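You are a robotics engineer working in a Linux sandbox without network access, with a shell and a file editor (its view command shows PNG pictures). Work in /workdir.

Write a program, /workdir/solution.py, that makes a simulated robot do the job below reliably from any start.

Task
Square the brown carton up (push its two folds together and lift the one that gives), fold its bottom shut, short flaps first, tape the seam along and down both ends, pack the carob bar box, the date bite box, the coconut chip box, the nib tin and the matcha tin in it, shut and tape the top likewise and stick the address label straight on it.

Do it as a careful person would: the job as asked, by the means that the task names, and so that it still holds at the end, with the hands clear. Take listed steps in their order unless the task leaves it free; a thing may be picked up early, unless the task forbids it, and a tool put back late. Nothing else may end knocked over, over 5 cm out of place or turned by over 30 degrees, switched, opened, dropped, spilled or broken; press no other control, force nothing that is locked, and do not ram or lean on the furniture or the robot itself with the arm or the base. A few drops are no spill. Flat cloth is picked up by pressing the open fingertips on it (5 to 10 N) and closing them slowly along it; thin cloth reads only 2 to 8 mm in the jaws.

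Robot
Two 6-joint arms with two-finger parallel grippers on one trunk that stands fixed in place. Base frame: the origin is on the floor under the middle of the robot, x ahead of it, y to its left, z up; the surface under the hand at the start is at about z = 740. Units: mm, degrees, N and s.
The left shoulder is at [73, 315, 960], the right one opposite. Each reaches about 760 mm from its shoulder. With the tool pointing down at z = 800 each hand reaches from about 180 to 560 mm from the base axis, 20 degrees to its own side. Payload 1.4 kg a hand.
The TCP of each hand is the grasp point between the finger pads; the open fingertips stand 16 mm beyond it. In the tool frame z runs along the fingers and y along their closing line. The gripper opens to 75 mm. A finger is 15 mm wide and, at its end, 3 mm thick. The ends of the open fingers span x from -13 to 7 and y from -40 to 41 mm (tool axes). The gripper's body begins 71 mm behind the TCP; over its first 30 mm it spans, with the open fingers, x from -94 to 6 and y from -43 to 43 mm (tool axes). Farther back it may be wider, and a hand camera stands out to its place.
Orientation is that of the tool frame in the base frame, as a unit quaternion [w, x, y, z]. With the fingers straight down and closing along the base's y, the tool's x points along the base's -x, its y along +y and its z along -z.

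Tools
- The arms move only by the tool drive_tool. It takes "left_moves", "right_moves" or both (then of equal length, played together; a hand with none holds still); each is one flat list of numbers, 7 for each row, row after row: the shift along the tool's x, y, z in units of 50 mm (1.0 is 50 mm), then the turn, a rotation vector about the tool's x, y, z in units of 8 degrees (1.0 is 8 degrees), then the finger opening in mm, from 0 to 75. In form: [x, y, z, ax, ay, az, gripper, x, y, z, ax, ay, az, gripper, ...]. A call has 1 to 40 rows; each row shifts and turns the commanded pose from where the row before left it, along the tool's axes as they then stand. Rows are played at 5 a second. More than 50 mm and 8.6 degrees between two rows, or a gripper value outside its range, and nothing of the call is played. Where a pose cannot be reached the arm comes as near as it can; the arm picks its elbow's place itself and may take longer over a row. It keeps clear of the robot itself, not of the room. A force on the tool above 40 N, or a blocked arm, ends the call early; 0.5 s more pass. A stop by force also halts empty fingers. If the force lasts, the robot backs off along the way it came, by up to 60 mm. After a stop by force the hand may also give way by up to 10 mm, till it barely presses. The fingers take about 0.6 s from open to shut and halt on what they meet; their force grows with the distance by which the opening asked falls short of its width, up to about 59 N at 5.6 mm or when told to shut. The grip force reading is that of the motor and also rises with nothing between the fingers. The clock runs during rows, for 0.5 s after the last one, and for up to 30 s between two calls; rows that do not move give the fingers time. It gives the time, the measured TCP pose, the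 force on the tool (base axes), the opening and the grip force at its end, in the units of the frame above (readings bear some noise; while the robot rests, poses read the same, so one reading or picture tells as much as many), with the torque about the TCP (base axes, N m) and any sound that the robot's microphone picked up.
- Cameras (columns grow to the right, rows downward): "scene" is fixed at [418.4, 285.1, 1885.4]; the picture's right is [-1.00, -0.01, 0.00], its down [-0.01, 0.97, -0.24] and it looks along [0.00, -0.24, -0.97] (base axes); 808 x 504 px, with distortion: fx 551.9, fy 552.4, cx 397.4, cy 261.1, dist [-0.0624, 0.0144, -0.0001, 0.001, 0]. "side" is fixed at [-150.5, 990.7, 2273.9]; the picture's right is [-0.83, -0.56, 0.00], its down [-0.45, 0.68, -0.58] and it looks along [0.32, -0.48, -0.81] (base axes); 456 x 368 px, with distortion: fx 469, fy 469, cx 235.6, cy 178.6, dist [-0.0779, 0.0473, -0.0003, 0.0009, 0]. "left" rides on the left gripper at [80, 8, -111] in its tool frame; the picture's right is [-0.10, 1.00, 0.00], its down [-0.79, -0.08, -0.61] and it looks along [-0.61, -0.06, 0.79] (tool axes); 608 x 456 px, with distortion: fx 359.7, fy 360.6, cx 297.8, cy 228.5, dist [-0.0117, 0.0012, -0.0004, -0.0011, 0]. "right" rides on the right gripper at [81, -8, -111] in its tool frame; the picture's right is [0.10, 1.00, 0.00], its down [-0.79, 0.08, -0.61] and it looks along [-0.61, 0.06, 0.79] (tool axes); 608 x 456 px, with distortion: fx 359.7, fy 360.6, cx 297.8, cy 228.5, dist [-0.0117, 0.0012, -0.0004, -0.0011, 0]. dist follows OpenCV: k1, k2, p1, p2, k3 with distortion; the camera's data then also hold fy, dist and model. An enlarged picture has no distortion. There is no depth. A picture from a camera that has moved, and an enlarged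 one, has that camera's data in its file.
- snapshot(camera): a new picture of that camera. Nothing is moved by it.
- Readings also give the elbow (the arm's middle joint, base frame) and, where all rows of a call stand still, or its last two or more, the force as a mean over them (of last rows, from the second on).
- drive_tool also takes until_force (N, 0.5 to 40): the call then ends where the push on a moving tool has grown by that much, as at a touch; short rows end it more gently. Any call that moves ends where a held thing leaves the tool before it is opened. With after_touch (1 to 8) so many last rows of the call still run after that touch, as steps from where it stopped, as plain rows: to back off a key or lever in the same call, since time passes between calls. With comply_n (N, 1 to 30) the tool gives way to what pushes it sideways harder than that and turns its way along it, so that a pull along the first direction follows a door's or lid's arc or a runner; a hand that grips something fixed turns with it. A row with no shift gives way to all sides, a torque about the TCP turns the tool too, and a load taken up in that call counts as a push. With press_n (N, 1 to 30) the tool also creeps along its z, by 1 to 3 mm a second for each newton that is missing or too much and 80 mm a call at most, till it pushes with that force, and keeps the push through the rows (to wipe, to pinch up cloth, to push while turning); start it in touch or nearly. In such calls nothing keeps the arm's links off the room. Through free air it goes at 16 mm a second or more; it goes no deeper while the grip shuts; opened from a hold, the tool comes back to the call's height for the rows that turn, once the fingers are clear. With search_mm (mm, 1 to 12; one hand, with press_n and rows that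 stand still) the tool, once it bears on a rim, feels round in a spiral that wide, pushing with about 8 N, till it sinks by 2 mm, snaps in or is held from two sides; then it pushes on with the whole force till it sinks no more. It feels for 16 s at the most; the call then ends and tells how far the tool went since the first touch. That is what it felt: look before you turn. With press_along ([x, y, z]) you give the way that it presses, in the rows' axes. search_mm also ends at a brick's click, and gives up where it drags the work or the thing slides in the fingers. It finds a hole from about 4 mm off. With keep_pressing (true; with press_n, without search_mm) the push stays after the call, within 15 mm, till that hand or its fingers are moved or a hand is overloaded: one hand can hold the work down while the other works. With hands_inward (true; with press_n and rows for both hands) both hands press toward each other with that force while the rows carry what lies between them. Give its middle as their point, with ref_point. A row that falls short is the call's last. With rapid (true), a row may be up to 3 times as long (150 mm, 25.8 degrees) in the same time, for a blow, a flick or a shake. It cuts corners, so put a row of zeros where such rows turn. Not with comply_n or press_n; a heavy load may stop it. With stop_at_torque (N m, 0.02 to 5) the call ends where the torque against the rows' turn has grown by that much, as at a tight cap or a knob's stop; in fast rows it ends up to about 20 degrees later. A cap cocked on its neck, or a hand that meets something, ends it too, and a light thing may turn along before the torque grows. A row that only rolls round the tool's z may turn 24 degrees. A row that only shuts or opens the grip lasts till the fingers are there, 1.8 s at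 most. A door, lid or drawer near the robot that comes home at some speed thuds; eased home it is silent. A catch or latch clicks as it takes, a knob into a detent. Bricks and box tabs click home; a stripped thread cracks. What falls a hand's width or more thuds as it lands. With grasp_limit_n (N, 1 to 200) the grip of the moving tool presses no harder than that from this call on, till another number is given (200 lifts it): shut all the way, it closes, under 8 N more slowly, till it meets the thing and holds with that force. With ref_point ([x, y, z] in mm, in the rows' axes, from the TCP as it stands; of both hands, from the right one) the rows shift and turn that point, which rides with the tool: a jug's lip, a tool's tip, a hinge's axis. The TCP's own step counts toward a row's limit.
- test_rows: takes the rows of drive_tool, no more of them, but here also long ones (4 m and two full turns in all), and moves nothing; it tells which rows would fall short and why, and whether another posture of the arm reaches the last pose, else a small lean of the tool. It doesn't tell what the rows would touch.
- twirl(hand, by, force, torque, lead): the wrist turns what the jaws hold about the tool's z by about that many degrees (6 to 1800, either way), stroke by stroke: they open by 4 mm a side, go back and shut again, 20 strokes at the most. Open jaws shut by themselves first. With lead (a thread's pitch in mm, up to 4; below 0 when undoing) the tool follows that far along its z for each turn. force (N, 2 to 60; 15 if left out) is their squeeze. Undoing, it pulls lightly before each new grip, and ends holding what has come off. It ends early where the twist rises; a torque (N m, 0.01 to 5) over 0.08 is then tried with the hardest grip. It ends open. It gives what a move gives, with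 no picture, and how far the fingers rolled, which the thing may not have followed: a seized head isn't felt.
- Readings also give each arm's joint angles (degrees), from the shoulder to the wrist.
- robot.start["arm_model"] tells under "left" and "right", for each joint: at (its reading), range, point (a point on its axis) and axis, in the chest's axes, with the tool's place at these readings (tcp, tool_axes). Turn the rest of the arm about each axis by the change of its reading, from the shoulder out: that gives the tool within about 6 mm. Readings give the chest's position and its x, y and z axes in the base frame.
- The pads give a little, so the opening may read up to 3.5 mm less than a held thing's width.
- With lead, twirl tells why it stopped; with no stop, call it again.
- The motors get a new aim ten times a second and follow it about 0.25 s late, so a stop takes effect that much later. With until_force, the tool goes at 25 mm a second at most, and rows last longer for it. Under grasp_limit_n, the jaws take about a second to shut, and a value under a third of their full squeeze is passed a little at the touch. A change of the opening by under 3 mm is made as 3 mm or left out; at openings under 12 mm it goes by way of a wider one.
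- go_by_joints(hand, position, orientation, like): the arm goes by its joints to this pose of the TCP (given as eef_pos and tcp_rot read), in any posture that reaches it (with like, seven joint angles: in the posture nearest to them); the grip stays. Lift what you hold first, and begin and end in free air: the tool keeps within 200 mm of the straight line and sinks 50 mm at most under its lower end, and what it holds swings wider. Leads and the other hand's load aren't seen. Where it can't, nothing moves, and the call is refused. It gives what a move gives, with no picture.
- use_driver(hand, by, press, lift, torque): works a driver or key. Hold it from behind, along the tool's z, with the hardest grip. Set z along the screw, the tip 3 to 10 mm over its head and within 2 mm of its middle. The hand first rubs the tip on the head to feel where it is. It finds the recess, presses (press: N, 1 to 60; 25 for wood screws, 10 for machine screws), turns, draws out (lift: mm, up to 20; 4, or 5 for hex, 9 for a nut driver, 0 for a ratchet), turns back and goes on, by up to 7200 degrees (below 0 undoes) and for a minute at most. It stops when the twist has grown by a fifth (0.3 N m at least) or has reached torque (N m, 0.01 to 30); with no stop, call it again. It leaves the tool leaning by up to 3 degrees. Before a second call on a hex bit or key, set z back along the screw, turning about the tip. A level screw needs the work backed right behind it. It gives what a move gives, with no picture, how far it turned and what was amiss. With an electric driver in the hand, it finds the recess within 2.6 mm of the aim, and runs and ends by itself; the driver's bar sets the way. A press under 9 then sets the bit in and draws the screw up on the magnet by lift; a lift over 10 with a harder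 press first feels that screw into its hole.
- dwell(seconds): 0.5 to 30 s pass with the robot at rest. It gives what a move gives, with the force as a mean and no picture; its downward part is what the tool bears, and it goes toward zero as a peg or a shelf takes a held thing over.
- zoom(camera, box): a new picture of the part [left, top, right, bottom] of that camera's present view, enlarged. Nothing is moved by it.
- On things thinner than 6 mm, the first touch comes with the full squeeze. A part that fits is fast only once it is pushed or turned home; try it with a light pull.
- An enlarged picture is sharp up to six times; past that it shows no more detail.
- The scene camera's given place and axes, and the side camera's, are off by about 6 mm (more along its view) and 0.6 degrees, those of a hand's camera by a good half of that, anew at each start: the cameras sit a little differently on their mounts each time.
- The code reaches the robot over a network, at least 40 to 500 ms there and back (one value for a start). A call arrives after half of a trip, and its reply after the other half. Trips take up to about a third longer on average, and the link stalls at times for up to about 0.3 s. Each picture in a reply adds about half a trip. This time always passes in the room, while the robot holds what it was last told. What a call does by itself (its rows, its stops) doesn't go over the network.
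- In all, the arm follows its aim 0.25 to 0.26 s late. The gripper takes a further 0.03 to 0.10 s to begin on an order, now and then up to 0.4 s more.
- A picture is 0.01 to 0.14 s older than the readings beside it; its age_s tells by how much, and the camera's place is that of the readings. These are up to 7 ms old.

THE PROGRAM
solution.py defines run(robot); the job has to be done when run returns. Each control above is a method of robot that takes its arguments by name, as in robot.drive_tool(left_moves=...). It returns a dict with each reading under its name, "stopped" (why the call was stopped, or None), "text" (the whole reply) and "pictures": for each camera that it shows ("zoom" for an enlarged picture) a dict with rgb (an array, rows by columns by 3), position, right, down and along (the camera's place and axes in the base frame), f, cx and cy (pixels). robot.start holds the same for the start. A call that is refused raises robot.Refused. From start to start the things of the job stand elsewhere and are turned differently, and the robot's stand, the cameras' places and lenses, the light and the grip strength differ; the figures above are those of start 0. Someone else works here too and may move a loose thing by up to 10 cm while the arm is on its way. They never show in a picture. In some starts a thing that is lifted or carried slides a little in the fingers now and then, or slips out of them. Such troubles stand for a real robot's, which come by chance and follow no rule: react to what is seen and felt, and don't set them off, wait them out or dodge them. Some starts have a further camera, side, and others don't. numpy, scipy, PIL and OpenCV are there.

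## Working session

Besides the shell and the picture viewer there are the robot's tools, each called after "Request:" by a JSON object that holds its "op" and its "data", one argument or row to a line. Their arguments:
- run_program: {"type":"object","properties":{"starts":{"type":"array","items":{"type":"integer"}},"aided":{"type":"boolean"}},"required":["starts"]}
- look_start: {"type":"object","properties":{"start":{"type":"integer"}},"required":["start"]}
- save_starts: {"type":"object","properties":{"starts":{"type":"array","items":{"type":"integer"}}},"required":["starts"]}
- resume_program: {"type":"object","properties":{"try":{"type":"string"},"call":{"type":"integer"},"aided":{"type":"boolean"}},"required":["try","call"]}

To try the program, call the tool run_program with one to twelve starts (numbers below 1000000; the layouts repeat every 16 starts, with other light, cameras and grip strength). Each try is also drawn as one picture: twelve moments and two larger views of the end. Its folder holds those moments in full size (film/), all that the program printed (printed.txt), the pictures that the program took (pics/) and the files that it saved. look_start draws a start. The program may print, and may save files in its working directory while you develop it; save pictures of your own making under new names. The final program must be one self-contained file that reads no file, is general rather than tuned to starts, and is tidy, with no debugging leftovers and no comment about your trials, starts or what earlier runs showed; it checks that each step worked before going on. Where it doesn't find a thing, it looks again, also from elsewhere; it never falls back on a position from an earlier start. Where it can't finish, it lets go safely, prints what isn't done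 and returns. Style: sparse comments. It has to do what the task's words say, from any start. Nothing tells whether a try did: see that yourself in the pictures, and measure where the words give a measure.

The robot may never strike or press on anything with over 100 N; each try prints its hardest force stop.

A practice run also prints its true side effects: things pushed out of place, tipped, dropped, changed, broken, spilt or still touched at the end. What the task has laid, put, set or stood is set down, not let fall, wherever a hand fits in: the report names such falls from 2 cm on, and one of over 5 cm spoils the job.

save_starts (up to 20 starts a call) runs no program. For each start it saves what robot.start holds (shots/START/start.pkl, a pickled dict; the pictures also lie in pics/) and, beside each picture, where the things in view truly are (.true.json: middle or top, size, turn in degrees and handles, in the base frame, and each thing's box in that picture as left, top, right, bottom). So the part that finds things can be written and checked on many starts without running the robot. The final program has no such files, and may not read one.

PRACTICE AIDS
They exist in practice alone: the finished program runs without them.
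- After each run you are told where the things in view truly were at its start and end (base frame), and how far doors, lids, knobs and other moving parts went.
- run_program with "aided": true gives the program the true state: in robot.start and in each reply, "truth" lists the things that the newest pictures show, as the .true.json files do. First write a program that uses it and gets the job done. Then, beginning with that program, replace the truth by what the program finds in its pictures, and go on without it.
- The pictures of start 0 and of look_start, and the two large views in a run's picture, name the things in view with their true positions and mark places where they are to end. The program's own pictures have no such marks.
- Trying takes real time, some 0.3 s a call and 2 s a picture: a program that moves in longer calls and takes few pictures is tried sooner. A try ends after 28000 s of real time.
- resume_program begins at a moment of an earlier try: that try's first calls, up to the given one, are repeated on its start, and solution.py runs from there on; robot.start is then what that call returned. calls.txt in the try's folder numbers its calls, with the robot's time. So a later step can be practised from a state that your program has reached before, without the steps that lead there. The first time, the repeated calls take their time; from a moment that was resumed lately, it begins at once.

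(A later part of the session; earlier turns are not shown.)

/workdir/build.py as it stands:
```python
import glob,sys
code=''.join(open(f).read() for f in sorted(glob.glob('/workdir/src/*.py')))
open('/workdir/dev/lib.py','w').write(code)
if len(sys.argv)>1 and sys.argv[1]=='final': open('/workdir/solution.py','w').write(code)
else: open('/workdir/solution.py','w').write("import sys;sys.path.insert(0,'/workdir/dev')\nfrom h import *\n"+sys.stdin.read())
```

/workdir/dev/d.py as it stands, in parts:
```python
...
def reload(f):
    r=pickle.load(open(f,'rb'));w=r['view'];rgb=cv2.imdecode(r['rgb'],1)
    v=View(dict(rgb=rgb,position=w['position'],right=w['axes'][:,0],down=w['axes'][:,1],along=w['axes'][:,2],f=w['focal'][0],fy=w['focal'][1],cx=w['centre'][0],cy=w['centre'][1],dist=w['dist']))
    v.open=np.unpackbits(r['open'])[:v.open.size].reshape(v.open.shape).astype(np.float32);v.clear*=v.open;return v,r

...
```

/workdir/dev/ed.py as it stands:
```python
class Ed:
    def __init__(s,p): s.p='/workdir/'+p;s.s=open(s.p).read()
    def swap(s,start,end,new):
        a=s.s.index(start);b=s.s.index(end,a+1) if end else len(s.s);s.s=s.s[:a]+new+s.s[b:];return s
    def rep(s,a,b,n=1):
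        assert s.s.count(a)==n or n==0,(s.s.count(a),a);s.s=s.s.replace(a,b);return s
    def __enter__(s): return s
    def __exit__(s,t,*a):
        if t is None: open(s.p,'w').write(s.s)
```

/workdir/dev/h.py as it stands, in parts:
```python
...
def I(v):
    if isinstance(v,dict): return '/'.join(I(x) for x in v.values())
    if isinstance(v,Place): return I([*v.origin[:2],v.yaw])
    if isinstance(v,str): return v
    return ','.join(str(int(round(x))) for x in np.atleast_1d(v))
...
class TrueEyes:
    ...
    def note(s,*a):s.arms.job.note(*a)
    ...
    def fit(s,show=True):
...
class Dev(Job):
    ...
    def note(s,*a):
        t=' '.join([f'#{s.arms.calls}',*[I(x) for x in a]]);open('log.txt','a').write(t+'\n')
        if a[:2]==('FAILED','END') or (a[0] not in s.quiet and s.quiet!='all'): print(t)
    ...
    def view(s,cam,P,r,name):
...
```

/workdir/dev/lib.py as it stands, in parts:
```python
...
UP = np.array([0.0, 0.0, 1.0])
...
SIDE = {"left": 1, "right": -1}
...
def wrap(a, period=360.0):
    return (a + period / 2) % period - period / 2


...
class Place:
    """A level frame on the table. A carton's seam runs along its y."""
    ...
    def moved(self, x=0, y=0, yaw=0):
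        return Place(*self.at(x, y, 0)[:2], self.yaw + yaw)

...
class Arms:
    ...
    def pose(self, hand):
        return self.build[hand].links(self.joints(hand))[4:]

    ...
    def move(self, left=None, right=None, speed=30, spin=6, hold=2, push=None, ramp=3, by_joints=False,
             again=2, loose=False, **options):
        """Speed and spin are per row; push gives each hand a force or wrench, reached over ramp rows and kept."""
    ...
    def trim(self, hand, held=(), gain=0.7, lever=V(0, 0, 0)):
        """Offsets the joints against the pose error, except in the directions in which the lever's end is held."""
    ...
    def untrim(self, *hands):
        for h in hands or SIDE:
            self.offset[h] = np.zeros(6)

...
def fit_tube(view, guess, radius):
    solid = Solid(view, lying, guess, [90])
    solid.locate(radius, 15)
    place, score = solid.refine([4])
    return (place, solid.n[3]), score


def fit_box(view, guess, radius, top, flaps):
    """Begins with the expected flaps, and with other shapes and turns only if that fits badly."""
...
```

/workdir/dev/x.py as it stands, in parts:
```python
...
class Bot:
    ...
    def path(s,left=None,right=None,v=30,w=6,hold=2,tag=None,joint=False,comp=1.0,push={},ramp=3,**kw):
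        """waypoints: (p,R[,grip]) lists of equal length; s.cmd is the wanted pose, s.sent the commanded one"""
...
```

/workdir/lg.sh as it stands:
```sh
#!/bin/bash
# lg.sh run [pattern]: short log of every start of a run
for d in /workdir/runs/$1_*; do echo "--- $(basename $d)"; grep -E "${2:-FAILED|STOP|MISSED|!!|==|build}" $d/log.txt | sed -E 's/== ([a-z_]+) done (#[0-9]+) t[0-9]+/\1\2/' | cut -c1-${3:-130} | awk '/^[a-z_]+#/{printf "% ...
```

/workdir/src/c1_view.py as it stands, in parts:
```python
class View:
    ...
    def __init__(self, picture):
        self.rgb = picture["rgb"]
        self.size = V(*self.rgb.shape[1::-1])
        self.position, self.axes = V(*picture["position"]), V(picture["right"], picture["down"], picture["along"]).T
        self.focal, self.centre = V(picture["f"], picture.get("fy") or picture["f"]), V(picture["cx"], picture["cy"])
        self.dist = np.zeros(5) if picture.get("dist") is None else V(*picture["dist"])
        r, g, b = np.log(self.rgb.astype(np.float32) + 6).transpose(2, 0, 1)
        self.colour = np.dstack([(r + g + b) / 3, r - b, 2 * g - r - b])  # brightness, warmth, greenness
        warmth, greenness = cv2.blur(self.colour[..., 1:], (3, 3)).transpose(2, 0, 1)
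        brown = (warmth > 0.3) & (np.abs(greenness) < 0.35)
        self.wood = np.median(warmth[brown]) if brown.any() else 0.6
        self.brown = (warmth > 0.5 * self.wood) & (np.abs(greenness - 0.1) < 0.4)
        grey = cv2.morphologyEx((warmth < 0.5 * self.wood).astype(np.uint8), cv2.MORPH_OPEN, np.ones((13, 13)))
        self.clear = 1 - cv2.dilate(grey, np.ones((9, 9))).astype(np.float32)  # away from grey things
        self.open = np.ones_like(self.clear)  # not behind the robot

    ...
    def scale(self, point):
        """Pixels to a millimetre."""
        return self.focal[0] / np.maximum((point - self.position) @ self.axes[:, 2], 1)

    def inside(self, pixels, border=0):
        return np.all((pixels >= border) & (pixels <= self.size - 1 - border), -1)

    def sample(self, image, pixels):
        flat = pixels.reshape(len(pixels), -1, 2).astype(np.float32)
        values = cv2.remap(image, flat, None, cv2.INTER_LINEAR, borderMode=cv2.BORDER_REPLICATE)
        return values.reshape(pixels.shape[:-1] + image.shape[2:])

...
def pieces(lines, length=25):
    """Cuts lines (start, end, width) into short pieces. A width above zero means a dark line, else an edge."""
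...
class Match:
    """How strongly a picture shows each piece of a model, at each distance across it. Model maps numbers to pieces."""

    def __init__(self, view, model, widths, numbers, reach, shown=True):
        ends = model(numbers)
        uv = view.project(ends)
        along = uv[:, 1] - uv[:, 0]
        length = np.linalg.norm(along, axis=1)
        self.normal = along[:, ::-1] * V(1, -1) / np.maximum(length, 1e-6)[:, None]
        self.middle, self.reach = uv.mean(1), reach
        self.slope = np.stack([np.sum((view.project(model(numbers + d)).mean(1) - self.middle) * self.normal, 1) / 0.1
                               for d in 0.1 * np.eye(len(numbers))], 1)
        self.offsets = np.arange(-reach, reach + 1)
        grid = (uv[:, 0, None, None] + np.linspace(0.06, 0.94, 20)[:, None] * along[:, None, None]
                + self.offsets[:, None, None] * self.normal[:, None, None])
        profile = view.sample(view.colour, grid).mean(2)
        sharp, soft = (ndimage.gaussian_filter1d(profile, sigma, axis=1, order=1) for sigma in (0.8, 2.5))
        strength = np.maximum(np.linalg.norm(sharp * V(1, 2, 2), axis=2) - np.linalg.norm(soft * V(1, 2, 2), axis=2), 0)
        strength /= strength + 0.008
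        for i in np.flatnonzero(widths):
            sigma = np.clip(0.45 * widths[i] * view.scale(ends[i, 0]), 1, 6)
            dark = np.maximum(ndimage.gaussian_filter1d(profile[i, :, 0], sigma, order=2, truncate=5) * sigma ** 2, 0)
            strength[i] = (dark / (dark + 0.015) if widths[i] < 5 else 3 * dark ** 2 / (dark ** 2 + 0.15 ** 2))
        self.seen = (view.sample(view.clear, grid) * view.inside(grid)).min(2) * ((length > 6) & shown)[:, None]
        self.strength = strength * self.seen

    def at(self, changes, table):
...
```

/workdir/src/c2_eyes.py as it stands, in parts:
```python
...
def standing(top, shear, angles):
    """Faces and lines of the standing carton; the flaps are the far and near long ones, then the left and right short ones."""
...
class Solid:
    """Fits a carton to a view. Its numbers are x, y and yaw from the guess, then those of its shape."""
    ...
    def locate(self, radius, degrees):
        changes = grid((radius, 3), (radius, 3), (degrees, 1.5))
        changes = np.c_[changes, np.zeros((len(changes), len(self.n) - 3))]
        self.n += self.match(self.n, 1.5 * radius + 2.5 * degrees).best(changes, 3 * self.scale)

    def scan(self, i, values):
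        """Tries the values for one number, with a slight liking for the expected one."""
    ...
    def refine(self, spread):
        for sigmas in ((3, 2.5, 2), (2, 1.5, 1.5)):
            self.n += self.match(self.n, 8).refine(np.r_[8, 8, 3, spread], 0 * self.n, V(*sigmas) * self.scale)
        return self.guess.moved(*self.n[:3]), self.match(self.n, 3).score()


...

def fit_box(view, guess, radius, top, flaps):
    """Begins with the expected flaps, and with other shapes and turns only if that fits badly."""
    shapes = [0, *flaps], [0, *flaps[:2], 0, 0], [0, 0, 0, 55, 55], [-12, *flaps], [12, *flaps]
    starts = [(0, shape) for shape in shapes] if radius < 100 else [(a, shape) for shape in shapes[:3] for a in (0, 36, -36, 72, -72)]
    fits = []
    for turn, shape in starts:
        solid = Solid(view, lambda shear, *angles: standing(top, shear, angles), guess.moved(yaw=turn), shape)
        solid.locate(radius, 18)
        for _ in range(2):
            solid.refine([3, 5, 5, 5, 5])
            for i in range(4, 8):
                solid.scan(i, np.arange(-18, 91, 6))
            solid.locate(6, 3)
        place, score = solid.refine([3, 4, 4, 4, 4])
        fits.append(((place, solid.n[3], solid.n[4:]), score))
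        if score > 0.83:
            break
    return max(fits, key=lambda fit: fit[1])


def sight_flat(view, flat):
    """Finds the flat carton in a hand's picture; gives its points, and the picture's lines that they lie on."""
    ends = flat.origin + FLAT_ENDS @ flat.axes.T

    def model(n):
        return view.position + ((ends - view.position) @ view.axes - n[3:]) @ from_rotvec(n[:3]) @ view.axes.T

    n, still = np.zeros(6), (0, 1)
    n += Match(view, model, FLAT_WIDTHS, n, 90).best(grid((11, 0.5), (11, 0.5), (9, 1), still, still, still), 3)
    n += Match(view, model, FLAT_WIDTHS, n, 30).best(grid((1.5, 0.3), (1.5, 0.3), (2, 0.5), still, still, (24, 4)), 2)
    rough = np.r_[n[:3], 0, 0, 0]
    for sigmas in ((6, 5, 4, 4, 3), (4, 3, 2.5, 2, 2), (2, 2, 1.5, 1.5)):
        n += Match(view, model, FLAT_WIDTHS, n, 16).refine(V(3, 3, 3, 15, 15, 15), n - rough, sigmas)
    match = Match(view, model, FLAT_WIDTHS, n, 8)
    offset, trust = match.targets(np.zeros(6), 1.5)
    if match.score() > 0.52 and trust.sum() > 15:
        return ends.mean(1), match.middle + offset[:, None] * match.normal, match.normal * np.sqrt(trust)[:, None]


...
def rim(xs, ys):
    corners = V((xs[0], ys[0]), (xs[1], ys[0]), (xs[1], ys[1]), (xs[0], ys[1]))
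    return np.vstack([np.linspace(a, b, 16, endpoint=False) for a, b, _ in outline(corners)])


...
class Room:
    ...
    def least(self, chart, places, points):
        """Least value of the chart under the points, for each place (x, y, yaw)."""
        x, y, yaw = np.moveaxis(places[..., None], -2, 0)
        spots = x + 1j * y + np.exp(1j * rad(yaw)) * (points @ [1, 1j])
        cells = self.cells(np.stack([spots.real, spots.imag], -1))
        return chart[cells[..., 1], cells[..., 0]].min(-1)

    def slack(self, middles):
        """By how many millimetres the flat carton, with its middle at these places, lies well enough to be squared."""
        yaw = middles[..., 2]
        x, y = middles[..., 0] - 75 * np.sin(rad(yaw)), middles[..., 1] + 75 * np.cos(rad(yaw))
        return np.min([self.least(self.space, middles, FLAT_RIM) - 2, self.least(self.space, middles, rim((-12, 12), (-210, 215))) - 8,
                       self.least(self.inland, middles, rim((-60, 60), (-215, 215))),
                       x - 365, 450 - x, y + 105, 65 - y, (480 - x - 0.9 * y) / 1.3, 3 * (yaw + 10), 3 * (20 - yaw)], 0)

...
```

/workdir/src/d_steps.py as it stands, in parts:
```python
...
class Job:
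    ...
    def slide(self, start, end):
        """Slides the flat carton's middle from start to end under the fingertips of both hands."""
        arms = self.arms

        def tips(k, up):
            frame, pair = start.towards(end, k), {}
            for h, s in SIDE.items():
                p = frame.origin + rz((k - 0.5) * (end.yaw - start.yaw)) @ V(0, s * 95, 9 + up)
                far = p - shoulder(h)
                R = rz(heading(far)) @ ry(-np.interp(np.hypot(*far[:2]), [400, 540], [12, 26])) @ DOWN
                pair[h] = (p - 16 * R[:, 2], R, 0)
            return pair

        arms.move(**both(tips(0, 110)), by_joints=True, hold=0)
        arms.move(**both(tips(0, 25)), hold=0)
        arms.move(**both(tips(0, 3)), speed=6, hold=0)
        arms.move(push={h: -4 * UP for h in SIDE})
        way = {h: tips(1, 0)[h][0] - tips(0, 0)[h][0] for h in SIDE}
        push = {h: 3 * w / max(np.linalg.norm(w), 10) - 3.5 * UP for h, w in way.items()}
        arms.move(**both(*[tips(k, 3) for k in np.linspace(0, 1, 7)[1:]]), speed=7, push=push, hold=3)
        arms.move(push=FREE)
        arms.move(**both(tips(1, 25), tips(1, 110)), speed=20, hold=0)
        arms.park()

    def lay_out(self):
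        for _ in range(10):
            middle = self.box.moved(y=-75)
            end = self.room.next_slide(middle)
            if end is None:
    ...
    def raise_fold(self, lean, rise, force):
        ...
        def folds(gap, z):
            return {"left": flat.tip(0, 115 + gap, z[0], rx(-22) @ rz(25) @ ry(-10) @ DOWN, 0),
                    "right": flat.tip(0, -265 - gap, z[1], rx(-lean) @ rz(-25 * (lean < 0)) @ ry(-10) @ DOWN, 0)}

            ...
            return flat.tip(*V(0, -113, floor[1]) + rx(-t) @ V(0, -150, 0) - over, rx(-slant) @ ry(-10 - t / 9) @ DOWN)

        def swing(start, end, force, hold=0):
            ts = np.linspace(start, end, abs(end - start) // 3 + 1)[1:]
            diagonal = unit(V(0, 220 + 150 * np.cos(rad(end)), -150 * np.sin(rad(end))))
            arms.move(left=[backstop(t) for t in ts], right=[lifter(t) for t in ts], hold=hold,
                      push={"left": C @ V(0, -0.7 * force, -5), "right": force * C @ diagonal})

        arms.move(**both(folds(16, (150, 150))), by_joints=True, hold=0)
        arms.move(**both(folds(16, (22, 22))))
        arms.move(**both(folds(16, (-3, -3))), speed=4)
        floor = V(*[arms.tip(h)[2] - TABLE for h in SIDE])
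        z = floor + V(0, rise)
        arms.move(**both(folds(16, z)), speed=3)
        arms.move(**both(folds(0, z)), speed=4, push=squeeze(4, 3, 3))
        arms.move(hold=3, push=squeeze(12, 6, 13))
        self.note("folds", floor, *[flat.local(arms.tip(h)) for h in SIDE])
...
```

View /workdir/pics/m.png

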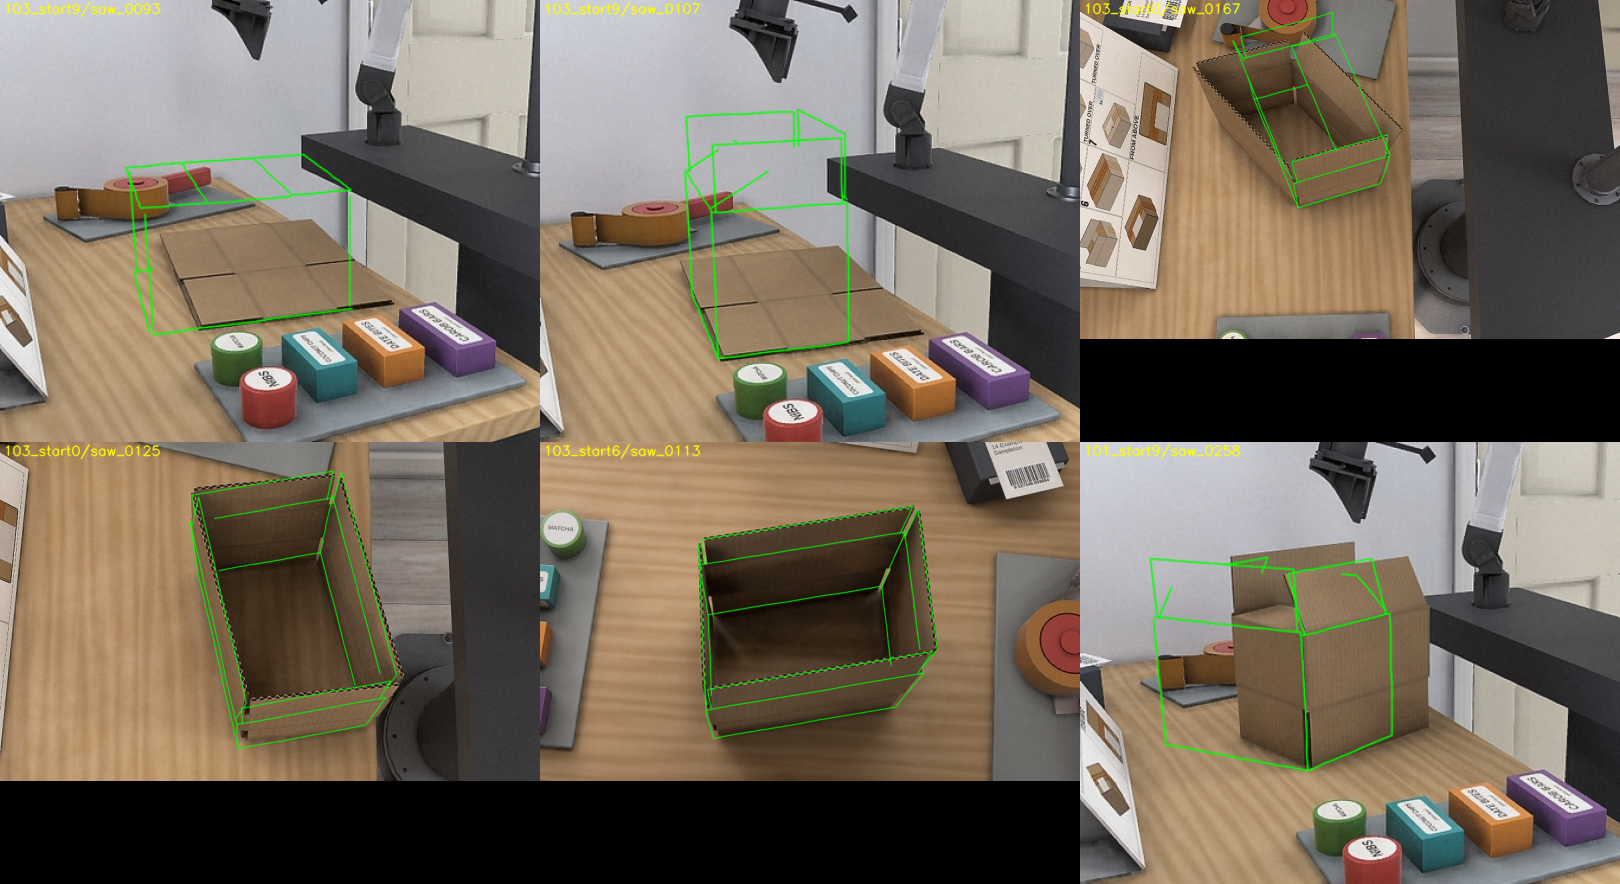

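```bash
cd /workdir && python - <<'E'
import sys;sys.path.insert(0,'dev')
from ed import Ed
with Ed('src/c1_view.py') as e:
    e.rep("def __init__(self, view, model, widths, numbers, reach, shown=True):","def __init__(self, view, model, widths, numbers, reach, shown=None):")
    e.rep('''        self.seen = (view.sample(view.clear, grid) * view.inside(grid)).min(2) * ((length > 6) & shown)[:, None]
        self.strength = strength * self.seen
''','''        mask, shown = (view.clear, True) if shown is None else (view.open, shown)
        self.seen = (view.sample(mask, grid) * view.inside(grid)).min(2) * ((length > 6) & shown)[:, None]
        self.strength = strength * self.seen * view.sample(view.near_brown, grid).mean(2)
''')
    e.rep('''        self.open = np.ones_like(self.clear)''','''        self.near_brown = cv2.dilate(self.brown.astype(np.float32), np.ones((7, 7)))
        self.open = np.ones_like(self.clear)''')
    e.rep('''Model maps numbers to pieces."""''','''Model maps numbers to pieces.

    Without a list of the pieces that are shown, the model lies flat, and grey things are taken to hide it.
    """''')
E
echo | python build.py; cat > dev/t6.py <<'E'
from d import *
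import time
from multiprocessing import Pool
def one(f):
    v,r=reload(f);T=r['truth'];t0=time.time()
    try:
        e=TrueEyes(None);e.snap=lambda *x:T;c,yaw,R=e.fit(False)
    except Exception: return
    if 'brown carton' not in T or len([k for k in T if 'flap' in k or 'wall' in k])<6: return
    end='bottom' if R[2,2]<0.5 else 'top';fl=[T[k]['now'] if k in T else np.nan for k in[f'{n} {end} flap' for n in('back','front','left','right')]]
    if end=='top': fl=[fl[i] for i in(0,1,3,2)]
    w=([T[k]['now'] for k in('left wall','right wall') if k in T]+[180-T[k]['now'] for k in('back wall',) if k in T]+[np.nan])[0]
    c=c+r['off'];rng=np.random.default_rng(1);g=Place(*c[:2]+rng.uniform(-20,20,2),yaw+rng.uniform(-8,8));rad_=42 if v.scale(c)>1 and r['cam']=='scene' else 130
    if r['what']=='opened carton': (p,a),sc=fit_tube(v,Place(*g.origin[:2],wrap(g.yaw,180)),rad_);o=I(a)
    else:
        exp=[0 if not x>30 else 48 if x<70 else 90 for x in fl[:2]]+[0 if not x>30 else 55 if x<70 else 88 for x in fl[2:]]
        (p,sh,an),sc=fit_box(v,g,rad_,r['top'],exp);o=I(90+sh)+' '+I(an)
    return f"{f[14:-11]} {r['what'][0]} {r['cam']} {rad_} old {r['score']:.2f} new {sc:.2f} err {I([*(p.origin-c)[:2],wrap(p.yaw-yaw,180)])} {o} | {w:.0f} "+','.join('%.0f'%x for x in fl)+' %.0fs'%(time.time()-t0)
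if __name__=='__main__':
    fs=sorted(f for a in sys.argv[1:] for f in glob.glob(f'/workdir/runs/{a}*/saw_*carton.pkl'))
    with Pool(2) as P:
        for o in P.imap(one,fs):
            if o:print(o)
E
OMP_NUM_THREADS=1 python dev/t6.py 101 103
```

```text
101_start9/saw_0104 o scene 42 old 0.82 new 0.83 err -1,-3,0 91 | 92 0,nan,0,-0 0s
101_start9/saw_0116 c scene 42 old 0.90 new 0.89 err 0,-1,0 87 4,-1,0,1 | 89 2,0,0,-0 2s
101_start9/saw_0152 c scene 42 old 0.90 new 0.91 err 0,-1,1 87 4,-1,56,57 | 89 2,0,55,55 2s
101_start9/saw_0175 c scene 42 old 0.86 new 0.86 err -1,-1,0 90 21,-2,76,90 | 89 19,-1,78,85 2s
101_start9/saw_0194 c scene 42 old 0.85 new 0.85 err -1,-1,0 90 29,1,79,91 | 89 27,1,82,86 2s
101_start9/saw_0204 c scene 42 old 0.51 new 0.87 err -1,0,0 90 29,1,77,90 | 89 28,1,82,86 2s
101_start9/saw_0205 c scene 130 old 0.79 new 0.88 err -1,0,0 90 28,2,79,90 | 89 28,1,82,86 3s
101_start9/saw_0215 c scene 42 old 0.81 new 0.84 err -1,0,0 89 29,1,77,91 | 88 28,1,81,87 2s
101_start9/saw_0235 c scene 42 old 0.66 new 0.86 err 0,-2,0 91 31,0,83,88 | 90 29,1,85,83 2s
101_start9/saw_0246 c scene 42 old 0.87 new 0.87 err -2,-1,0 90 32,1,77,89 | 89 30,1,83,86 2s
101_start9/saw_0256 c scene 42 old 0.44 new 0.86 err -2,0,-1 90 31,1,81,90 | 89 30,1,83,86 2s
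101_start9/saw_0257 c scene 130 old 0.62 new 0.90 err -2,0,-1 90 32,1,85,91 | 89 30,1,83,86 3s
101_start9/saw_0258 c side 130 old 0.71 new 0.86 err -3,-4,2 87 33,3,36,-4 | 89 30,1,83,nan 2s
101_start9/saw_0268 c scene 42 old 0.44 new 0.87 err -1,-1,0 89 30,1,80,95 | 87 30,0,80,88 2s
101_start9/saw_0269 c scene 130 old 0.52 new 0.89 err -1,0,0 89 31,1,79,94 | 87 30,0,80,88 3s
101_start9/saw_0270 c side 130 old 0.70 new 0.88 err -2,-2,4 85 28,2,22,0 | 87 30,0,80,nan 3s
101_start9/saw_0280 c scene 42 old 0.87 new 0.87 err -1,-1,0 89 11,0,60,84 | 89 9,0,66,81 2s
103_start0/saw_0113 o scene 42 old 0.78 new 0.81 err -1,-3,0 91 | 92 nan,nan,0,-0 0s
103_start0/saw_0125 c scene 42 old 0.79 new 0.85 err 0,0,2 82 6,-1,2,0 | 81 2,0,0,-0 9s
103_start0/saw_0166 c scene 42 old 0.66 new 0.73 err 3,-15,-3 92 0,-3,1,54 | 52 -2,-17,9,-0 11s
103_start6/saw_0101 o scene 42 old 0.86 new 0.86 err 1,-1,0 90 | 92 0,nan,0,nan 0s
103_start6/saw_0113 c scene 42 old 0.85 new 0.81 err 18,3,2 82 16,-13,1,0 | 83 2,0,0,-0 11s
103_start6/saw_0153 c scene 42 old 0.57 new 0.60 err 28,46,-2 101 22,-4,80,22 | 56 -2,-16,10,-0 11s
103_start6/saw_0154 c scene 130 old 0.67 new 0.70 err 70,-45,66 88 40,1,52,60 | 66 -2,-16,nan,-0 41s
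103_start6/saw_0155 c side 130 old 0.62 new 0.66 err 42,-125,17 83 36,8,-1,0 | 66 -2,-16,nan,-0 40s
103_start6/saw_0159 c None 130 old 0.61 new 0.67 err 26,30,21 89 19,-9,49,54 | 66 -2,-16,10,-0 45s
103_start9/saw_0091 o scene 42 old 0.44 new 0.41 err -22,64,-12 89 | 2 0,nan,0,nan 0s
103_start9/saw_0105 c scene 42 old 0.45 new 0.50 err -38,63,0 94 -7,22,-21,18 | 2 0,-0,0,nan 12s
```

```bash
cd /workdir && python - <<'E'
import sys;sys.path.insert(0,'dev')
from ed import Ed
with Ed('src/c2_eyes.py') as e:
    e.swap('def fit_box(','def sight_flat(','''def fit_box(view, guess, radius, top, flaps):
    """Begins with the expected flaps, and with other shapes and turns only if that fits badly."""
    shapes = [0, *flaps], [-7, *flaps], [7, *flaps], [0, *flaps[:2], 0, 0], [0, 0, 0, 55, 55], [-20, 0, 0, 0, 0]
    starts = [(0, shape) for shape in shapes] if radius < 100 else [(a, shape) for shape in shapes[::3] for a in (0, 36, -36, 72, -72)]
    fits = []
    for turn, shape in starts:
        solid = Solid(view, lambda shear, *angles: standing(top, shear, angles), guess.moved(yaw=turn), shape)
        solid.locate(radius, 18)
        for stage in range(3):
            for i in range(4, 8) if stage else ():
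                solid.scan(i, np.arange(-18, 91, 6))
            solid.refine([3, 3, 3, 3, 3])
            solid.locate(6, 3)
            place, score = solid.refine([3, 4, 4, 4, 4])
            surprise = np.minimum(np.abs(solid.n[4:] - flaps), 20).sum()
            fits.append(((place, solid.n[3], solid.n[4:].copy()), score - 0.0006 * surprise))
        if max(score for _, score in fits) > 0.845:
            break
    return max(fits, key=lambda fit: fit[1])


''')
    e.rep('''self.least(self.space, middles, rim((-12, 12), (-210, 215))) - 8,''','''self.least(self.space, middles, rim((-12, 12), (-204, 204))) - 5,''')
    e.rep('''x - 365, 450 - x, y + 105, 65 - y, (480 - x - 0.9 * y) / 1.3, 3 * (yaw + 10), 3 * (20 - yaw)], 0)''',
          '''x - 358, 450 - x, y + 125, 100 - y, (492 + 1.9 * yaw - x - 0.9 * y) / 1.3,
                       3 * (yaw + 10 - np.maximum(y - 30, 0) / 8), 3 * (20 - yaw)], 0)''')
with Ed('src/d_steps.py') as e:
    e.rep("folds(16,","folds(12,",0)
    e.rep('''speed=7, push=push, hold=3)
''','''speed=7, push=push, hold=3)
        for _ in range(2):
            self.note("slide lag", *[arms.aim[h][0] - arms.pose(h)[0] for h in SIDE])
            for h in SIDE:
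                arms.trim(h, [UP], 0.8)
            arms.move(push=push)
        self.note("slide lag", *[arms.aim[h][0] - arms.pose(h)[0] for h in SIDE])
        arms.untrim()
''')
E
python build.py <<'E'
def run(robot):
    j=Dev(robot);j.quiet='all'
    j.do(*STEPS)
E
OMP_NUM_THREADS=1 python dev/t6.py 101 103_start[06] | cut -c1-110 | grep -v "saw_02[0-6]\|saw_015"
```

```text
101_start9/saw_0104 o scene 42 old 0.82 new 0.83 err -1,-3,0 91 | 92 0,nan,0,-0 0s
101_start9/saw_0116 c scene 42 old 0.90 new 0.89 err 0,-1,0 87 4,-1,0,1 | 89 2,0,0,-0 3s
101_start9/saw_0175 c scene 42 old 0.86 new 0.84 err -1,-1,0 90 21,-2,72,90 | 89 19,-1,78,85 15s
101_start9/saw_0194 c scene 42 old 0.85 new 0.83 err -1,-1,0 89 29,1,76,91 | 89 27,1,82,86 15s
101_start9/saw_0270 c side 130 old 0.70 new 0.89 err -3,-4,3 85 34,3,89,-1 | 87 30,0,80,nan 3s
101_start9/saw_0280 c scene 42 old 0.87 new 0.86 err -1,-1,0 89 11,0,60,83 | 89 9,0,66,81 2s
103_start0/saw_0113 o scene 42 old 0.78 new 0.81 err -1,-3,0 91 | 92 nan,nan,0,-0 0s
103_start0/saw_0125 c scene 42 old 0.79 new 0.86 err -1,0,3 82 6,0,1,0 | 81 2,0,0,-0 5s
103_start0/saw_0166 c scene 42 old 0.66 new 0.71 err 10,-24,-2 85 -1,-2,0,1 | 52 -2,-17,9,-0 14s
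103_start6/saw_0101 o scene 42 old 0.86 new 0.86 err 1,-1,0 90 | 92 0,nan,0,nan 0s
103_start6/saw_0113 c scene 42 old 0.85 new 0.81 err 19,1,1 82 16,-13,1,2 | 83 2,0,0,-0 14s
```

Request:
{"op": "run_program", "data": {
  "starts": [9,1,6],
  "aided": true
}}

```text
start 9: the program ran to its end; ended at 787 s after 391 calls; force stops 0; side effects: none; picture: runs/107_start9/film.png
truly, at the start (base frame, mm): brown carton middle [396.0, -24.0, 742.0], turned -99.0 degrees; carob bar box middle [319.0, 270.0, 764.0], turned -92.0 degrees; brown carton inside top [352.0, -18.0, 818.0], turned -99.0 degrees; date bite box middle [399.0, 267.0, 766.0], turned -92.0 degrees; coconut chip box middle [474.0, 265.0, 766.0], turned -92.0 degrees; nib tin middle [547.0, 308.0, 767.0], turned -92.0 degrees; matcha tin middle [544.0, 218.0, 767.0], turned -92.0 degrees; address label middle [749.0, -386.0, 815.0], turned -64.0 degrees; brown carton front bottom flap middle [308.0, -11.0, 742.0], turned to 0.0 degrees (shut 90.0, open 0.0); brown carton left bottom flap middle [317.0, 23.0, 748.0], turned to 0.0 degrees (shut 90.0, open 0.0); brown carton back bottom flap middle [285.0, -159.0, 751.0], turned to 0.0 degrees (shut 90.0, open 0.0); brown carton left wall middle [401.0, 10.0, 748.0], turned to 2.0 degrees (shut 90.0, open 0.0); brown carton back wall middle [373.0, -172.0, 751.0], turned to 178.0 degrees (shut 90.0, open 0.0); brown carton front top flap middle [484.0, -38.0, 742.0], turned to 0.0 degrees (shut 90.0, open 0.0); brown carton left top flap middle [485.0, -3.0, 748.0], turned to 0.0 degrees (shut 90.0, open 0.0); brown carton back top flap middle [461.0, -186.0, 751.0], turned to 0.0 degrees (shut 90.0, open 0.0)
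truly, at the end (base frame, mm): brown carton middle [472.0, -26.0, 866.0], turned -20.0 degrees; carob bar box middle [319.0, 270.0, 764.0], turned -92.0 degrees; brown carton inside top [498.0, 47.0, 911.0], turned -20.0 degrees; date bite box middle [399.0, 267.0, 766.0], turned -92.0 degrees; coconut chip box middle [474.0, 265.0, 766.0], turned -92.0 degrees; nib tin middle [547.0, 308.0, 767.0], turned -92.0 degrees; matcha tin middle [544.0, 218.0, 767.0], turned -92.0 degrees; address label middle [749.0, -386.0, 815.0], turned -64.0 degrees; red tape gun middle [459.0, -457.0, 777.0], turned 39.0 degrees; tape gun board middle [451.0, -445.0, 744.0], turned -77.0 degrees; snack board middle [429.0, 266.0, 744.0], turned -92.0 degrees
truly, parts that move: brown carton front bottom flap turns from 90 (shut) to 0 (open) degrees: 0 at the start, -3.2 to 12.4 on the way, 1.3 at the end; brown carton left bottom flap turns from 90 (shut) to 0 (open) degrees: 0 at the start, 0 to 108.3 on the way, 86.6 at the end; brown carton back bottom flap turns from 90 (shut) to 0 (open) degrees: 0 at the start, -33.6 to 90.3 on the way, 46.8 at the end; brown carton left wall turns from 90 (shut) to 0 (open) degrees: 2 at the start, 2 to 135 on the way, 89.9 at the end; brown carton back wall turns from 90 (shut) to 0 (open) degrees: 178 at the start, 45 to 178 on the way, 90.1 at the end; brown carton front top flap turns from 90 (shut) to 0 (open) degrees: 0 at the start, -1.5 to 17.8 on the way, 5.6 at the end; brown carton left top flap turns from 90 (shut) to 0 (open) degrees: 0 at the start, 0 to 0.9 on the way, 0.8 at the end; brown carton back top flap turns from 90 (shut) to 0 (open) degrees: 0 at the start, -3.9 to 6.7 on the way, 1.2 at the end
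#391 FAILED END the flaps would not stay folded ['fold_flaps']

start 1: the program ran to its end; ended at 817 s after 362 calls; force stops 0; side effects: none; picture: runs/107_start1/film.png
truly, at the start (base frame, mm): brown carton middle [408.0, 44.0, 742.0], turned -111.0 degrees; carob bar box middle [272.0, 303.0, 764.0], turned -91.0 degrees; brown carton inside top [366.0, 60.0, 818.0], turned -111.0 degrees; date bite box middle [352.0, 302.0, 766.0], turned -91.0 degrees; coconut chip box middle [427.0, 301.0, 766.0], turned -91.0 degrees; nib tin middle [499.0, 344.0, 767.0], turned -91.0 degrees; matcha tin middle [498.0, 254.0, 767.0], turned -91.0 degrees; address label middle [671.0, -341.0, 815.0], turned -76.0 degrees; brown carton back bottom flap middle [271.0, -64.0, 751.0], turned to 0.0 degrees (shut 90.0, open 0.0); brown carton back wall middle [354.0, -96.0, 751.0], turned to 178.0 degrees (shut 90.0, open 0.0); brown carton front bottom flap middle [325.0, 76.0, 742.0], turned to 0.0 degrees (shut 90.0, open 0.0); brown carton left bottom flap middle [342.0, 107.0, 748.0], turned to 0.0 degrees (shut 90.0, open 0.0); brown carton back top flap middle [437.0, -128.0, 751.0], turned to 0.0 degrees (shut 90.0, open 0.0); brown carton left wall middle [421.0, 77.0, 748.0], turned to 2.0 degrees (shut 90.0, open 0.0); brown carton front top flap middle [491.0, 12.0, 742.0], turned to 0.0 degrees (shut 90.0, open 0.0); brown carton left top flap middle [500.0, 46.0, 748.0], turned to 0.0 degrees (shut 90.0, open 0.0)
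truly, at the end (base frame, mm): brown carton middle [470.0, -5.0, 866.0], turned 2.0 degrees; carob bar box middle [272.0, 303.0, 764.0], turned -91.0 degrees; brown carton inside top [468.0, 71.0, 911.0], turned 2.0 degrees; date bite box middle [352.0, 302.0, 766.0], turned -91.0 degrees; coconut chip box middle [427.0, 301.0, 766.0], turned -91.0 degrees; nib tin middle [499.0, 344.0, 767.0], turned -91.0 degrees; matcha tin middle [498.0, 254.0, 767.0], turned -91.0 degrees; address label middle [671.0, -341.0, 815.0], turned -76.0 degrees; red tape gun middle [403.0, -351.0, 777.0], turned 50.0 degrees; tape gun board middle [392.0, -331.0, 744.0], turned -85.0 degrees; brown carton front bottom flap middle [470.0, -3.0, 955.0], turned to 3.1 degrees (shut 90.0, open 0.0); snack board middle [382.0, 301.0, 744.0], turned -91.0 degrees
truly, parts that move: brown carton back bottom flap turns from 90 (shut) to 0 (open) degrees: 0 at the start, -37.4 to 90.3 on the way, 46.9 at the end; brown carton back wall turns from 90 (shut) to 0 (open) degrees: 178 at the start, 45 to 178 on the way, 88.9 at the end; brown carton front bottom flap turns from 90 (shut) to 0 (open) degrees: 0 at the start, -5.2 to 15.8 on the way, 3.1 at the end; brown carton left bottom flap turns from 90 (shut) to 0 (open) degrees: 0 at the start, 0 to 109.6 on the way, 87.8 at the end; brown carton back top flap turns from 90 (shut) to 0 (open) degrees: 0 at the start, 0 to 14.6 on the way, 14.6 at the end; brown carton left wall turns from 90 (shut) to 0 (open) degrees: 2 at the start, 2 to 135 on the way, 91.1 at the end; brown carton front top flap turns from 90 (shut) to 0 (open) degrees: 0 at the start, -1.5 to 17.5 on the way, 5.6 at the end; brown carton left top flap turns from 90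 (shut) to 0 (open) degrees: 0 at the start, 0 to 1.8 on the way, 1.2 at the end
#362 FAILED END the flaps would not stay folded ['fold_flaps']

start 6: the program ran to its end; ended at 930 s after 408 calls; force stops 0; side effects: parcel left bottom is still touched; parcel back bottom is still touched; tape gun is still touched; picture: runs/107_start6/film.png
truly, at the start (base frame, mm): brown carton middle [360.0, 95.0, 742.0], turned -108.0 degrees; carob bar box middle [279.0, 341.0, 764.0], turned -89.0 degrees; brown carton inside top [318.0, 109.0, 818.0], turned -108.0 degrees; date bite box middle [359.0, 342.0, 766.0], turned -89.0 degrees; coconut chip box middle [434.0, 343.0, 766.0], turned -89.0 degrees; nib tin middle [505.0, 389.0, 767.0], turned -89.0 degrees; matcha tin middle [506.0, 299.0, 767.0], turned -89.0 degrees; address label middle [659.0, -270.0, 815.0], turned -70.0 degrees; brown carton back bottom flap middle [229.0, -19.0, 751.0], turned to 0.0 degrees (shut 90.0, open 0.0); brown carton back wall middle [313.0, -47.0, 751.0], turned to 178.0 degrees (shut 90.0, open 0.0); snack board middle [389.0, 343.0, 744.0], turned -89.0 degrees; brown carton back top flap middle [397.0, -75.0, 751.0], turned to 0.0 degrees (shut 90.0, open 0.0); brown carton front bottom flap middle [276.0, 123.0, 742.0], turned to 0.0 degrees (shut 90.0, open 0.0); brown carton left bottom flap middle [291.0, 155.0, 748.0], turned to 0.0 degrees (shut 90.0, open 0.0); brown carton left wall middle [371.0, 128.0, 748.0], turned to 2.0 degrees (shut 90.0, open 0.0); brown carton front top flap middle [445.0, 67.0, 742.0], turned to 0.0 degrees (shut 90.0, open 0.0)
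truly, at the end (base frame, mm): brown carton middle [506.0, -31.0, 866.0], turned -22.0 degrees; carob bar box middle [279.0, 341.0, 764.0], turned -89.0 degrees; brown carton inside top [535.0, 41.0, 909.0], turned -22.0 degrees; date bite box middle [359.0, 342.0, 766.0], turned -89.0 degrees; coconut chip box middle [434.0, 343.0, 766.0], turned -89.0 degrees; nib tin middle [505.0, 389.0, 767.0], turned -89.0 degrees; matcha tin middle [506.0, 299.0, 767.0], turned -89.0 degrees; address label middle [659.0, -270.0, 815.0], turned -70.0 degrees; brown carton left bottom flap middle [469.0, 66.0, 909.0], turned to 94.6 degrees (shut 90.0, open 0.0); brown carton back bottom flap middle [556.0, 75.0, 914.0], turned to 90.3 degrees (shut 90.0, open 0.0); red tape gun middle [663.0, -119.0, 1029.0], turned 178.0 degrees; brown carton left wall middle [434.0, 81.0, 865.0], turned to 87.4 degrees (shut 90.0, open 0.0); brown carton back wall middle [570.0, 109.0, 863.0], turned to 92.6 degrees (shut 90.0, open 0.0); brown carton front bottom flap middle [508.0, -27.0, 955.0], turned to 4.1 degrees (shut 90.0, open 0.0); brown carton right bottom flap middle [607.0, 14.0, 912.0], turned to 90.0 degrees (shut 90.0, open 0.0); brown carton left top flap middle [434.0, 79.0, 780.0], turned to 1.2 degrees (shut 90.0, open 0.0)
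truly, parts that move: brown carton back bottom flap turns from 90 (shut) to 0 (open) degrees: 0 at the start, -32 to 90.3 on the way, 90.3 at the end; brown carton back wall turns from 90 (shut) to 0 (open) degrees: 178 at the start, 45 to 178 on the way, 92.6 at the end; brown carton back top flap turns from 90 (shut) to 0 (open) degrees: 0 at the start, -3 to 16.2 on the way, 16.2 at the end; brown carton front bottom flap turns from 90 (shut) to 0 (open) degrees: 0 at the start, -5 to 12.5 on the way, 4.1 at the end; brown carton left bottom flap turns from 90 (shut) to 0 (open) degrees: 0 at the start, 0 to 108.8 on the way, 94.6 at the end; brown carton left wall turns from 90 (shut) to 0 (open) degrees: 2 at the start, 2 to 135 on the way, 87.4 at the end; brown carton front top flap turns from 90 (shut) to 0 (open) degrees: 0 at the start, -1.5 to 6.3 on the way, 0.3 at the end; brown carton left top flap turns from 90 (shut) to 0 (open) degrees: 0 at the start, 0 to 2 on the way, 1.2 at the end
#408 FAILED END the right hand cannot reach there ['tape', 'run_tape', 'roll', 'move', 'move']
```

```bash
cd /workdir && ./lg.sh 107 "FAILED|STOP|MISSED|!!|==|slide|saw (flat |opened )?carton"
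```

```text
--- 107_start1
#4 saw flat carton scene 406,57,-21 0.82 err 0,0,0
#5 saw flat carton scene 406,57,-21 0.82 err 0,0,0
#55 saw flat carton scene 406,57,-21 0.82 err 0,0,0
survey#70 
#70 slide 388,68,-13
#75 slide lag -12,9,-6 5,7,-9
#76 slide lag -6,6,-6 2,4,-9
#77 slide lag 7,0,-6 -6,-3,-9
#83 saw flat carton scene 387,73,-10 0.83 err 0,0,0
#83 slide 372,74,2
#88 slide lag -2,3,-6 12,1,-9
#89 slide lag -1,3,-6 10,1,-9
#90 slide lag 6,2,-6 5,0,-9
#96 saw flat carton scene 373,79,0 0.83 err 0,0,0
#108 FAILED raise_fold the fold did not rise
#116 saw flat carton scene 377,71,-3 0.83 err 0,0,0
#128 FAILED raise_fold the fold did not rise
#136 saw flat carton scene 382,62,-6 0.83 err 0,0,0
#136 slide 380,71,2
#141 slide lag -3,5,-6 20,9,-8
#142 slide lag -2,4,-6 20,9,-8
#143 slide lag 5,-6,-6 -13,-4,-10
#149 saw flat carton scene 380,79,7 0.83 err 0,0,0
#170 saw opened carton scene 379,64,5 92 0.86 err 1,-5,0 true l92 b0 - l1 r0
square#170 
#177 !! reach right 2 425,-6,1040 47,42,35,86,102,-55
#182 saw carton scene 380,4,14 -18 11,-2,1,-1 0.79 err 6,0,6 true l76 b2 f0 l0 r-1
stand#182 ready_gun#198 
#198 !! reach right -5 415,-140,1036 19,28,56,93,63,-84
#213 !! reach right -4 407,-108,1039 24,29,54,92,63,-79
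#218 saw carton scene 372,4,10 1 0,0,59,59 0.84 err 0,-2,-1 true l92 b-1 f-1 l56 r57
#280 saw carton scene 467,21,59 -2 48,2,84,95 0.84 err 0,-3,1 true l88 b47 f2 l84 r89
#320 MISSED carton scene 431,4,62 -5 -7,51,1,85 0.66 err -63,-41,0 true l88 b47 f1 l85 r88
#321 saw carton scene 494,43,62 -1 49,1,84,93 0.89 err 8,-6,-6 true - - f1 - -
#360 MISSED carton scene 406,-4,48 -1 1,48,82,42 0.64 err -58,-88,-44 true l91 b47 f3 l88 r86
#361 MISSED carton scene 352,-31,95 -1 45,13,-5,1 0.68 err -39,-38,-86 true - - f3 - -
#362 saw carton side 479,-57,28 0 48,63,2,63 0.78 err 88,-64,28 true - - f3 - -
#362 FAILED END the flaps would not stay folded ['fold_flaps']
--- 107_start6
#4 saw flat carton scene 354,104,-19 0.77 err 0,0,0
#5 saw flat carton scene 354,104,-19 0.76 err 0,0,0
#54 saw flat carton scene 354,104,-19 0.76 err 0,0,0
survey#69 
#69 slide 377,68,1
#74 slide lag 5,-3,-6 7,1,-8
#75 slide lag 5,-3,-6 6,2,-8
#76 slide lag 5,-2,-6 5,2,-8
#82 saw flat carton scene 374,74,-3 0.77 err 0,0,0
#94 FAILED raise_fold the fold did not rise
#102 saw flat carton scene 377,73,-5 0.77 err 0,0,0
#102 slide 383,73,3
#107 slide lag 2,-3,-5 13,6,-8
#108 slide lag 1,-2,-5 12,6,-8
#109 slide lag 1,-2,-5 11,6,-8
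#115 saw flat carton scene 382,72,-1 0.77 err 0,0,0
#136 saw opened carton scene 380,58,-4 92 0.85 err 1,-3,0 true l92 b0 - l0 -
square#136 
#143 !! reach right 2 425,-6,1040 47,42,35,86,102,-55
#148 saw carton scene 370,-2,11 -5 2,2,2,0 0.84 err -1,0,1 true l84 b2 f0 l0 r0
stand#148 ready_gun#164 
#164 !! reach right -1 399,-147,1036 19,22,65,89,63,-81
#179 !! reach right 0 392,-115,1039 24,23,63,88,64,-76
#184 saw carton scene 374,-3,11 -1 2,1,57,58 0.88 err 0,-2,0 true l90 b2 f0 l56 r56
#235 saw carton scene 450,-12,60 -3 20,2,73,91 0.85 err 0,-2,0 true l88 b19 f1 l78 r85
#246 saw carton scene 388,-4,13 -2 21,2,83,91 0.90 err 0,-1,0 true l88 b20 f1 l78 r86
#303 saw carton scene 458,-5,60 -4 45,2,72,93 0.86 err 0,-2,0 true l88 b44 f1 l84 r88
#350 MISSED carton scene 459,25,68 -11 42,0,80,90 0.61 err -11,-16,11 true l87 b44 f1 l84 r89
#351 MISSED carton scene 451,51,57 2 45,2,3,65 0.71 err -19,11,0 true l87 b44 - l84 -
#352 saw carton side 470,38,58 2 52,3,84,94 0.87 err -1,-2,1 true l87 b44 - l84 -
#388 MISSED carton scene 503,5,45 12 38,92,74,26 0.57 err -24,-33,-18 true l88 b44 f1 l84 r88
#389 MISSED carton scene 471,-95,2 -3 48,52,87,88 0.70 err -56,-131,-61 true l88 b44 - l84 -
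#390 saw carton side 529,33,63 0 48,51,84,88 0.86 err 2,-3,1 true l88 b44 - l84 -
fold_flaps#390 
#407 !! reach right -43 720,-63,1120 9,63,15,29,35,-4
#408 !! reach right -32 720,-63,1080 9,67,15,25,35,-4
#408 FAILED END the right hand cannot reach there ['tape', 'run_tape', 'roll', 'move', 'move']
--- 107_start9
#4 saw flat carton scene 411,-26,-9 0.78 err 0,0,0
#5 saw flat carton scene 411,-26,-9 0.71 err 0,0,0
#55 saw flat carton scene 411,-26,-9 0.78 err 0,0,0
survey#70 
#91 saw opened carton scene 398,-50,-12 92 0.83 err -1,-4,0 true l92 b0 - l0 r0
square#91 
#98 !! reach right 2 425,-6,1040 47,42,35,86,102,-55
#103 saw carton scene 358,-9,12 -1 2,2,0,1 0.87 err -2,0,0 true l90 b2 f1 l0 r0
stand#103 ready_gun#119 
#130 saw carton scene 385,-10,13 -3 1,1,0,1 0.82 err -1,-1,0 true l89 b1 f1 l0 r0
#130 !! reach right -5 417,-155,1036 17,27,57,93,63,-85
#145 !! reach right -4 410,-123,1039 22,28,56,92,63,-80
#150 saw carton scene 387,-11,13 -2 2,1,56,58 0.84 err -1,-1,0 true l90 b1 f1 l55 r57
#212 saw carton scene 456,2,60 -2 47,1,80,94 0.82 err 0,-2,0 true l88 b46 f2 l84 r88
#260 saw carton scene 460,4,60 -2 48,1,80,94 0.81 err 0,-1,0 true l88 b46 f1 l84 r89
#308 saw carton scene 457,0,60 -2 49,1,80,94 0.81 err 0,-2,0 true l88 b47 f2 l85 r89
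#347 MISSED carton scene 478,-24,62 0 -5,50,82,94 0.57 err -30,-56,0 true l87 b48 f0 l85 r89
#348 saw carton scene 509,30,63 -3 50,0,81,94 0.86 err 38,141,-27 true - - f0 - -
#389 MISSED carton scene 491,-15,70 1 -6,50,85,93 0.59 err -21,-60,0 true l90 b47 f1 l87 r87
#390 MISSED carton scene 532,36,70 -1 48,41,89,89 0.70 err -31,63,70 true - - - - -
#391 saw carton side 505,32,74 -4 48,9,8,9 0.88 err -58,60,74 true - - - - -
#391 FAILED END the flaps would not stay folded ['fold_flaps']
```

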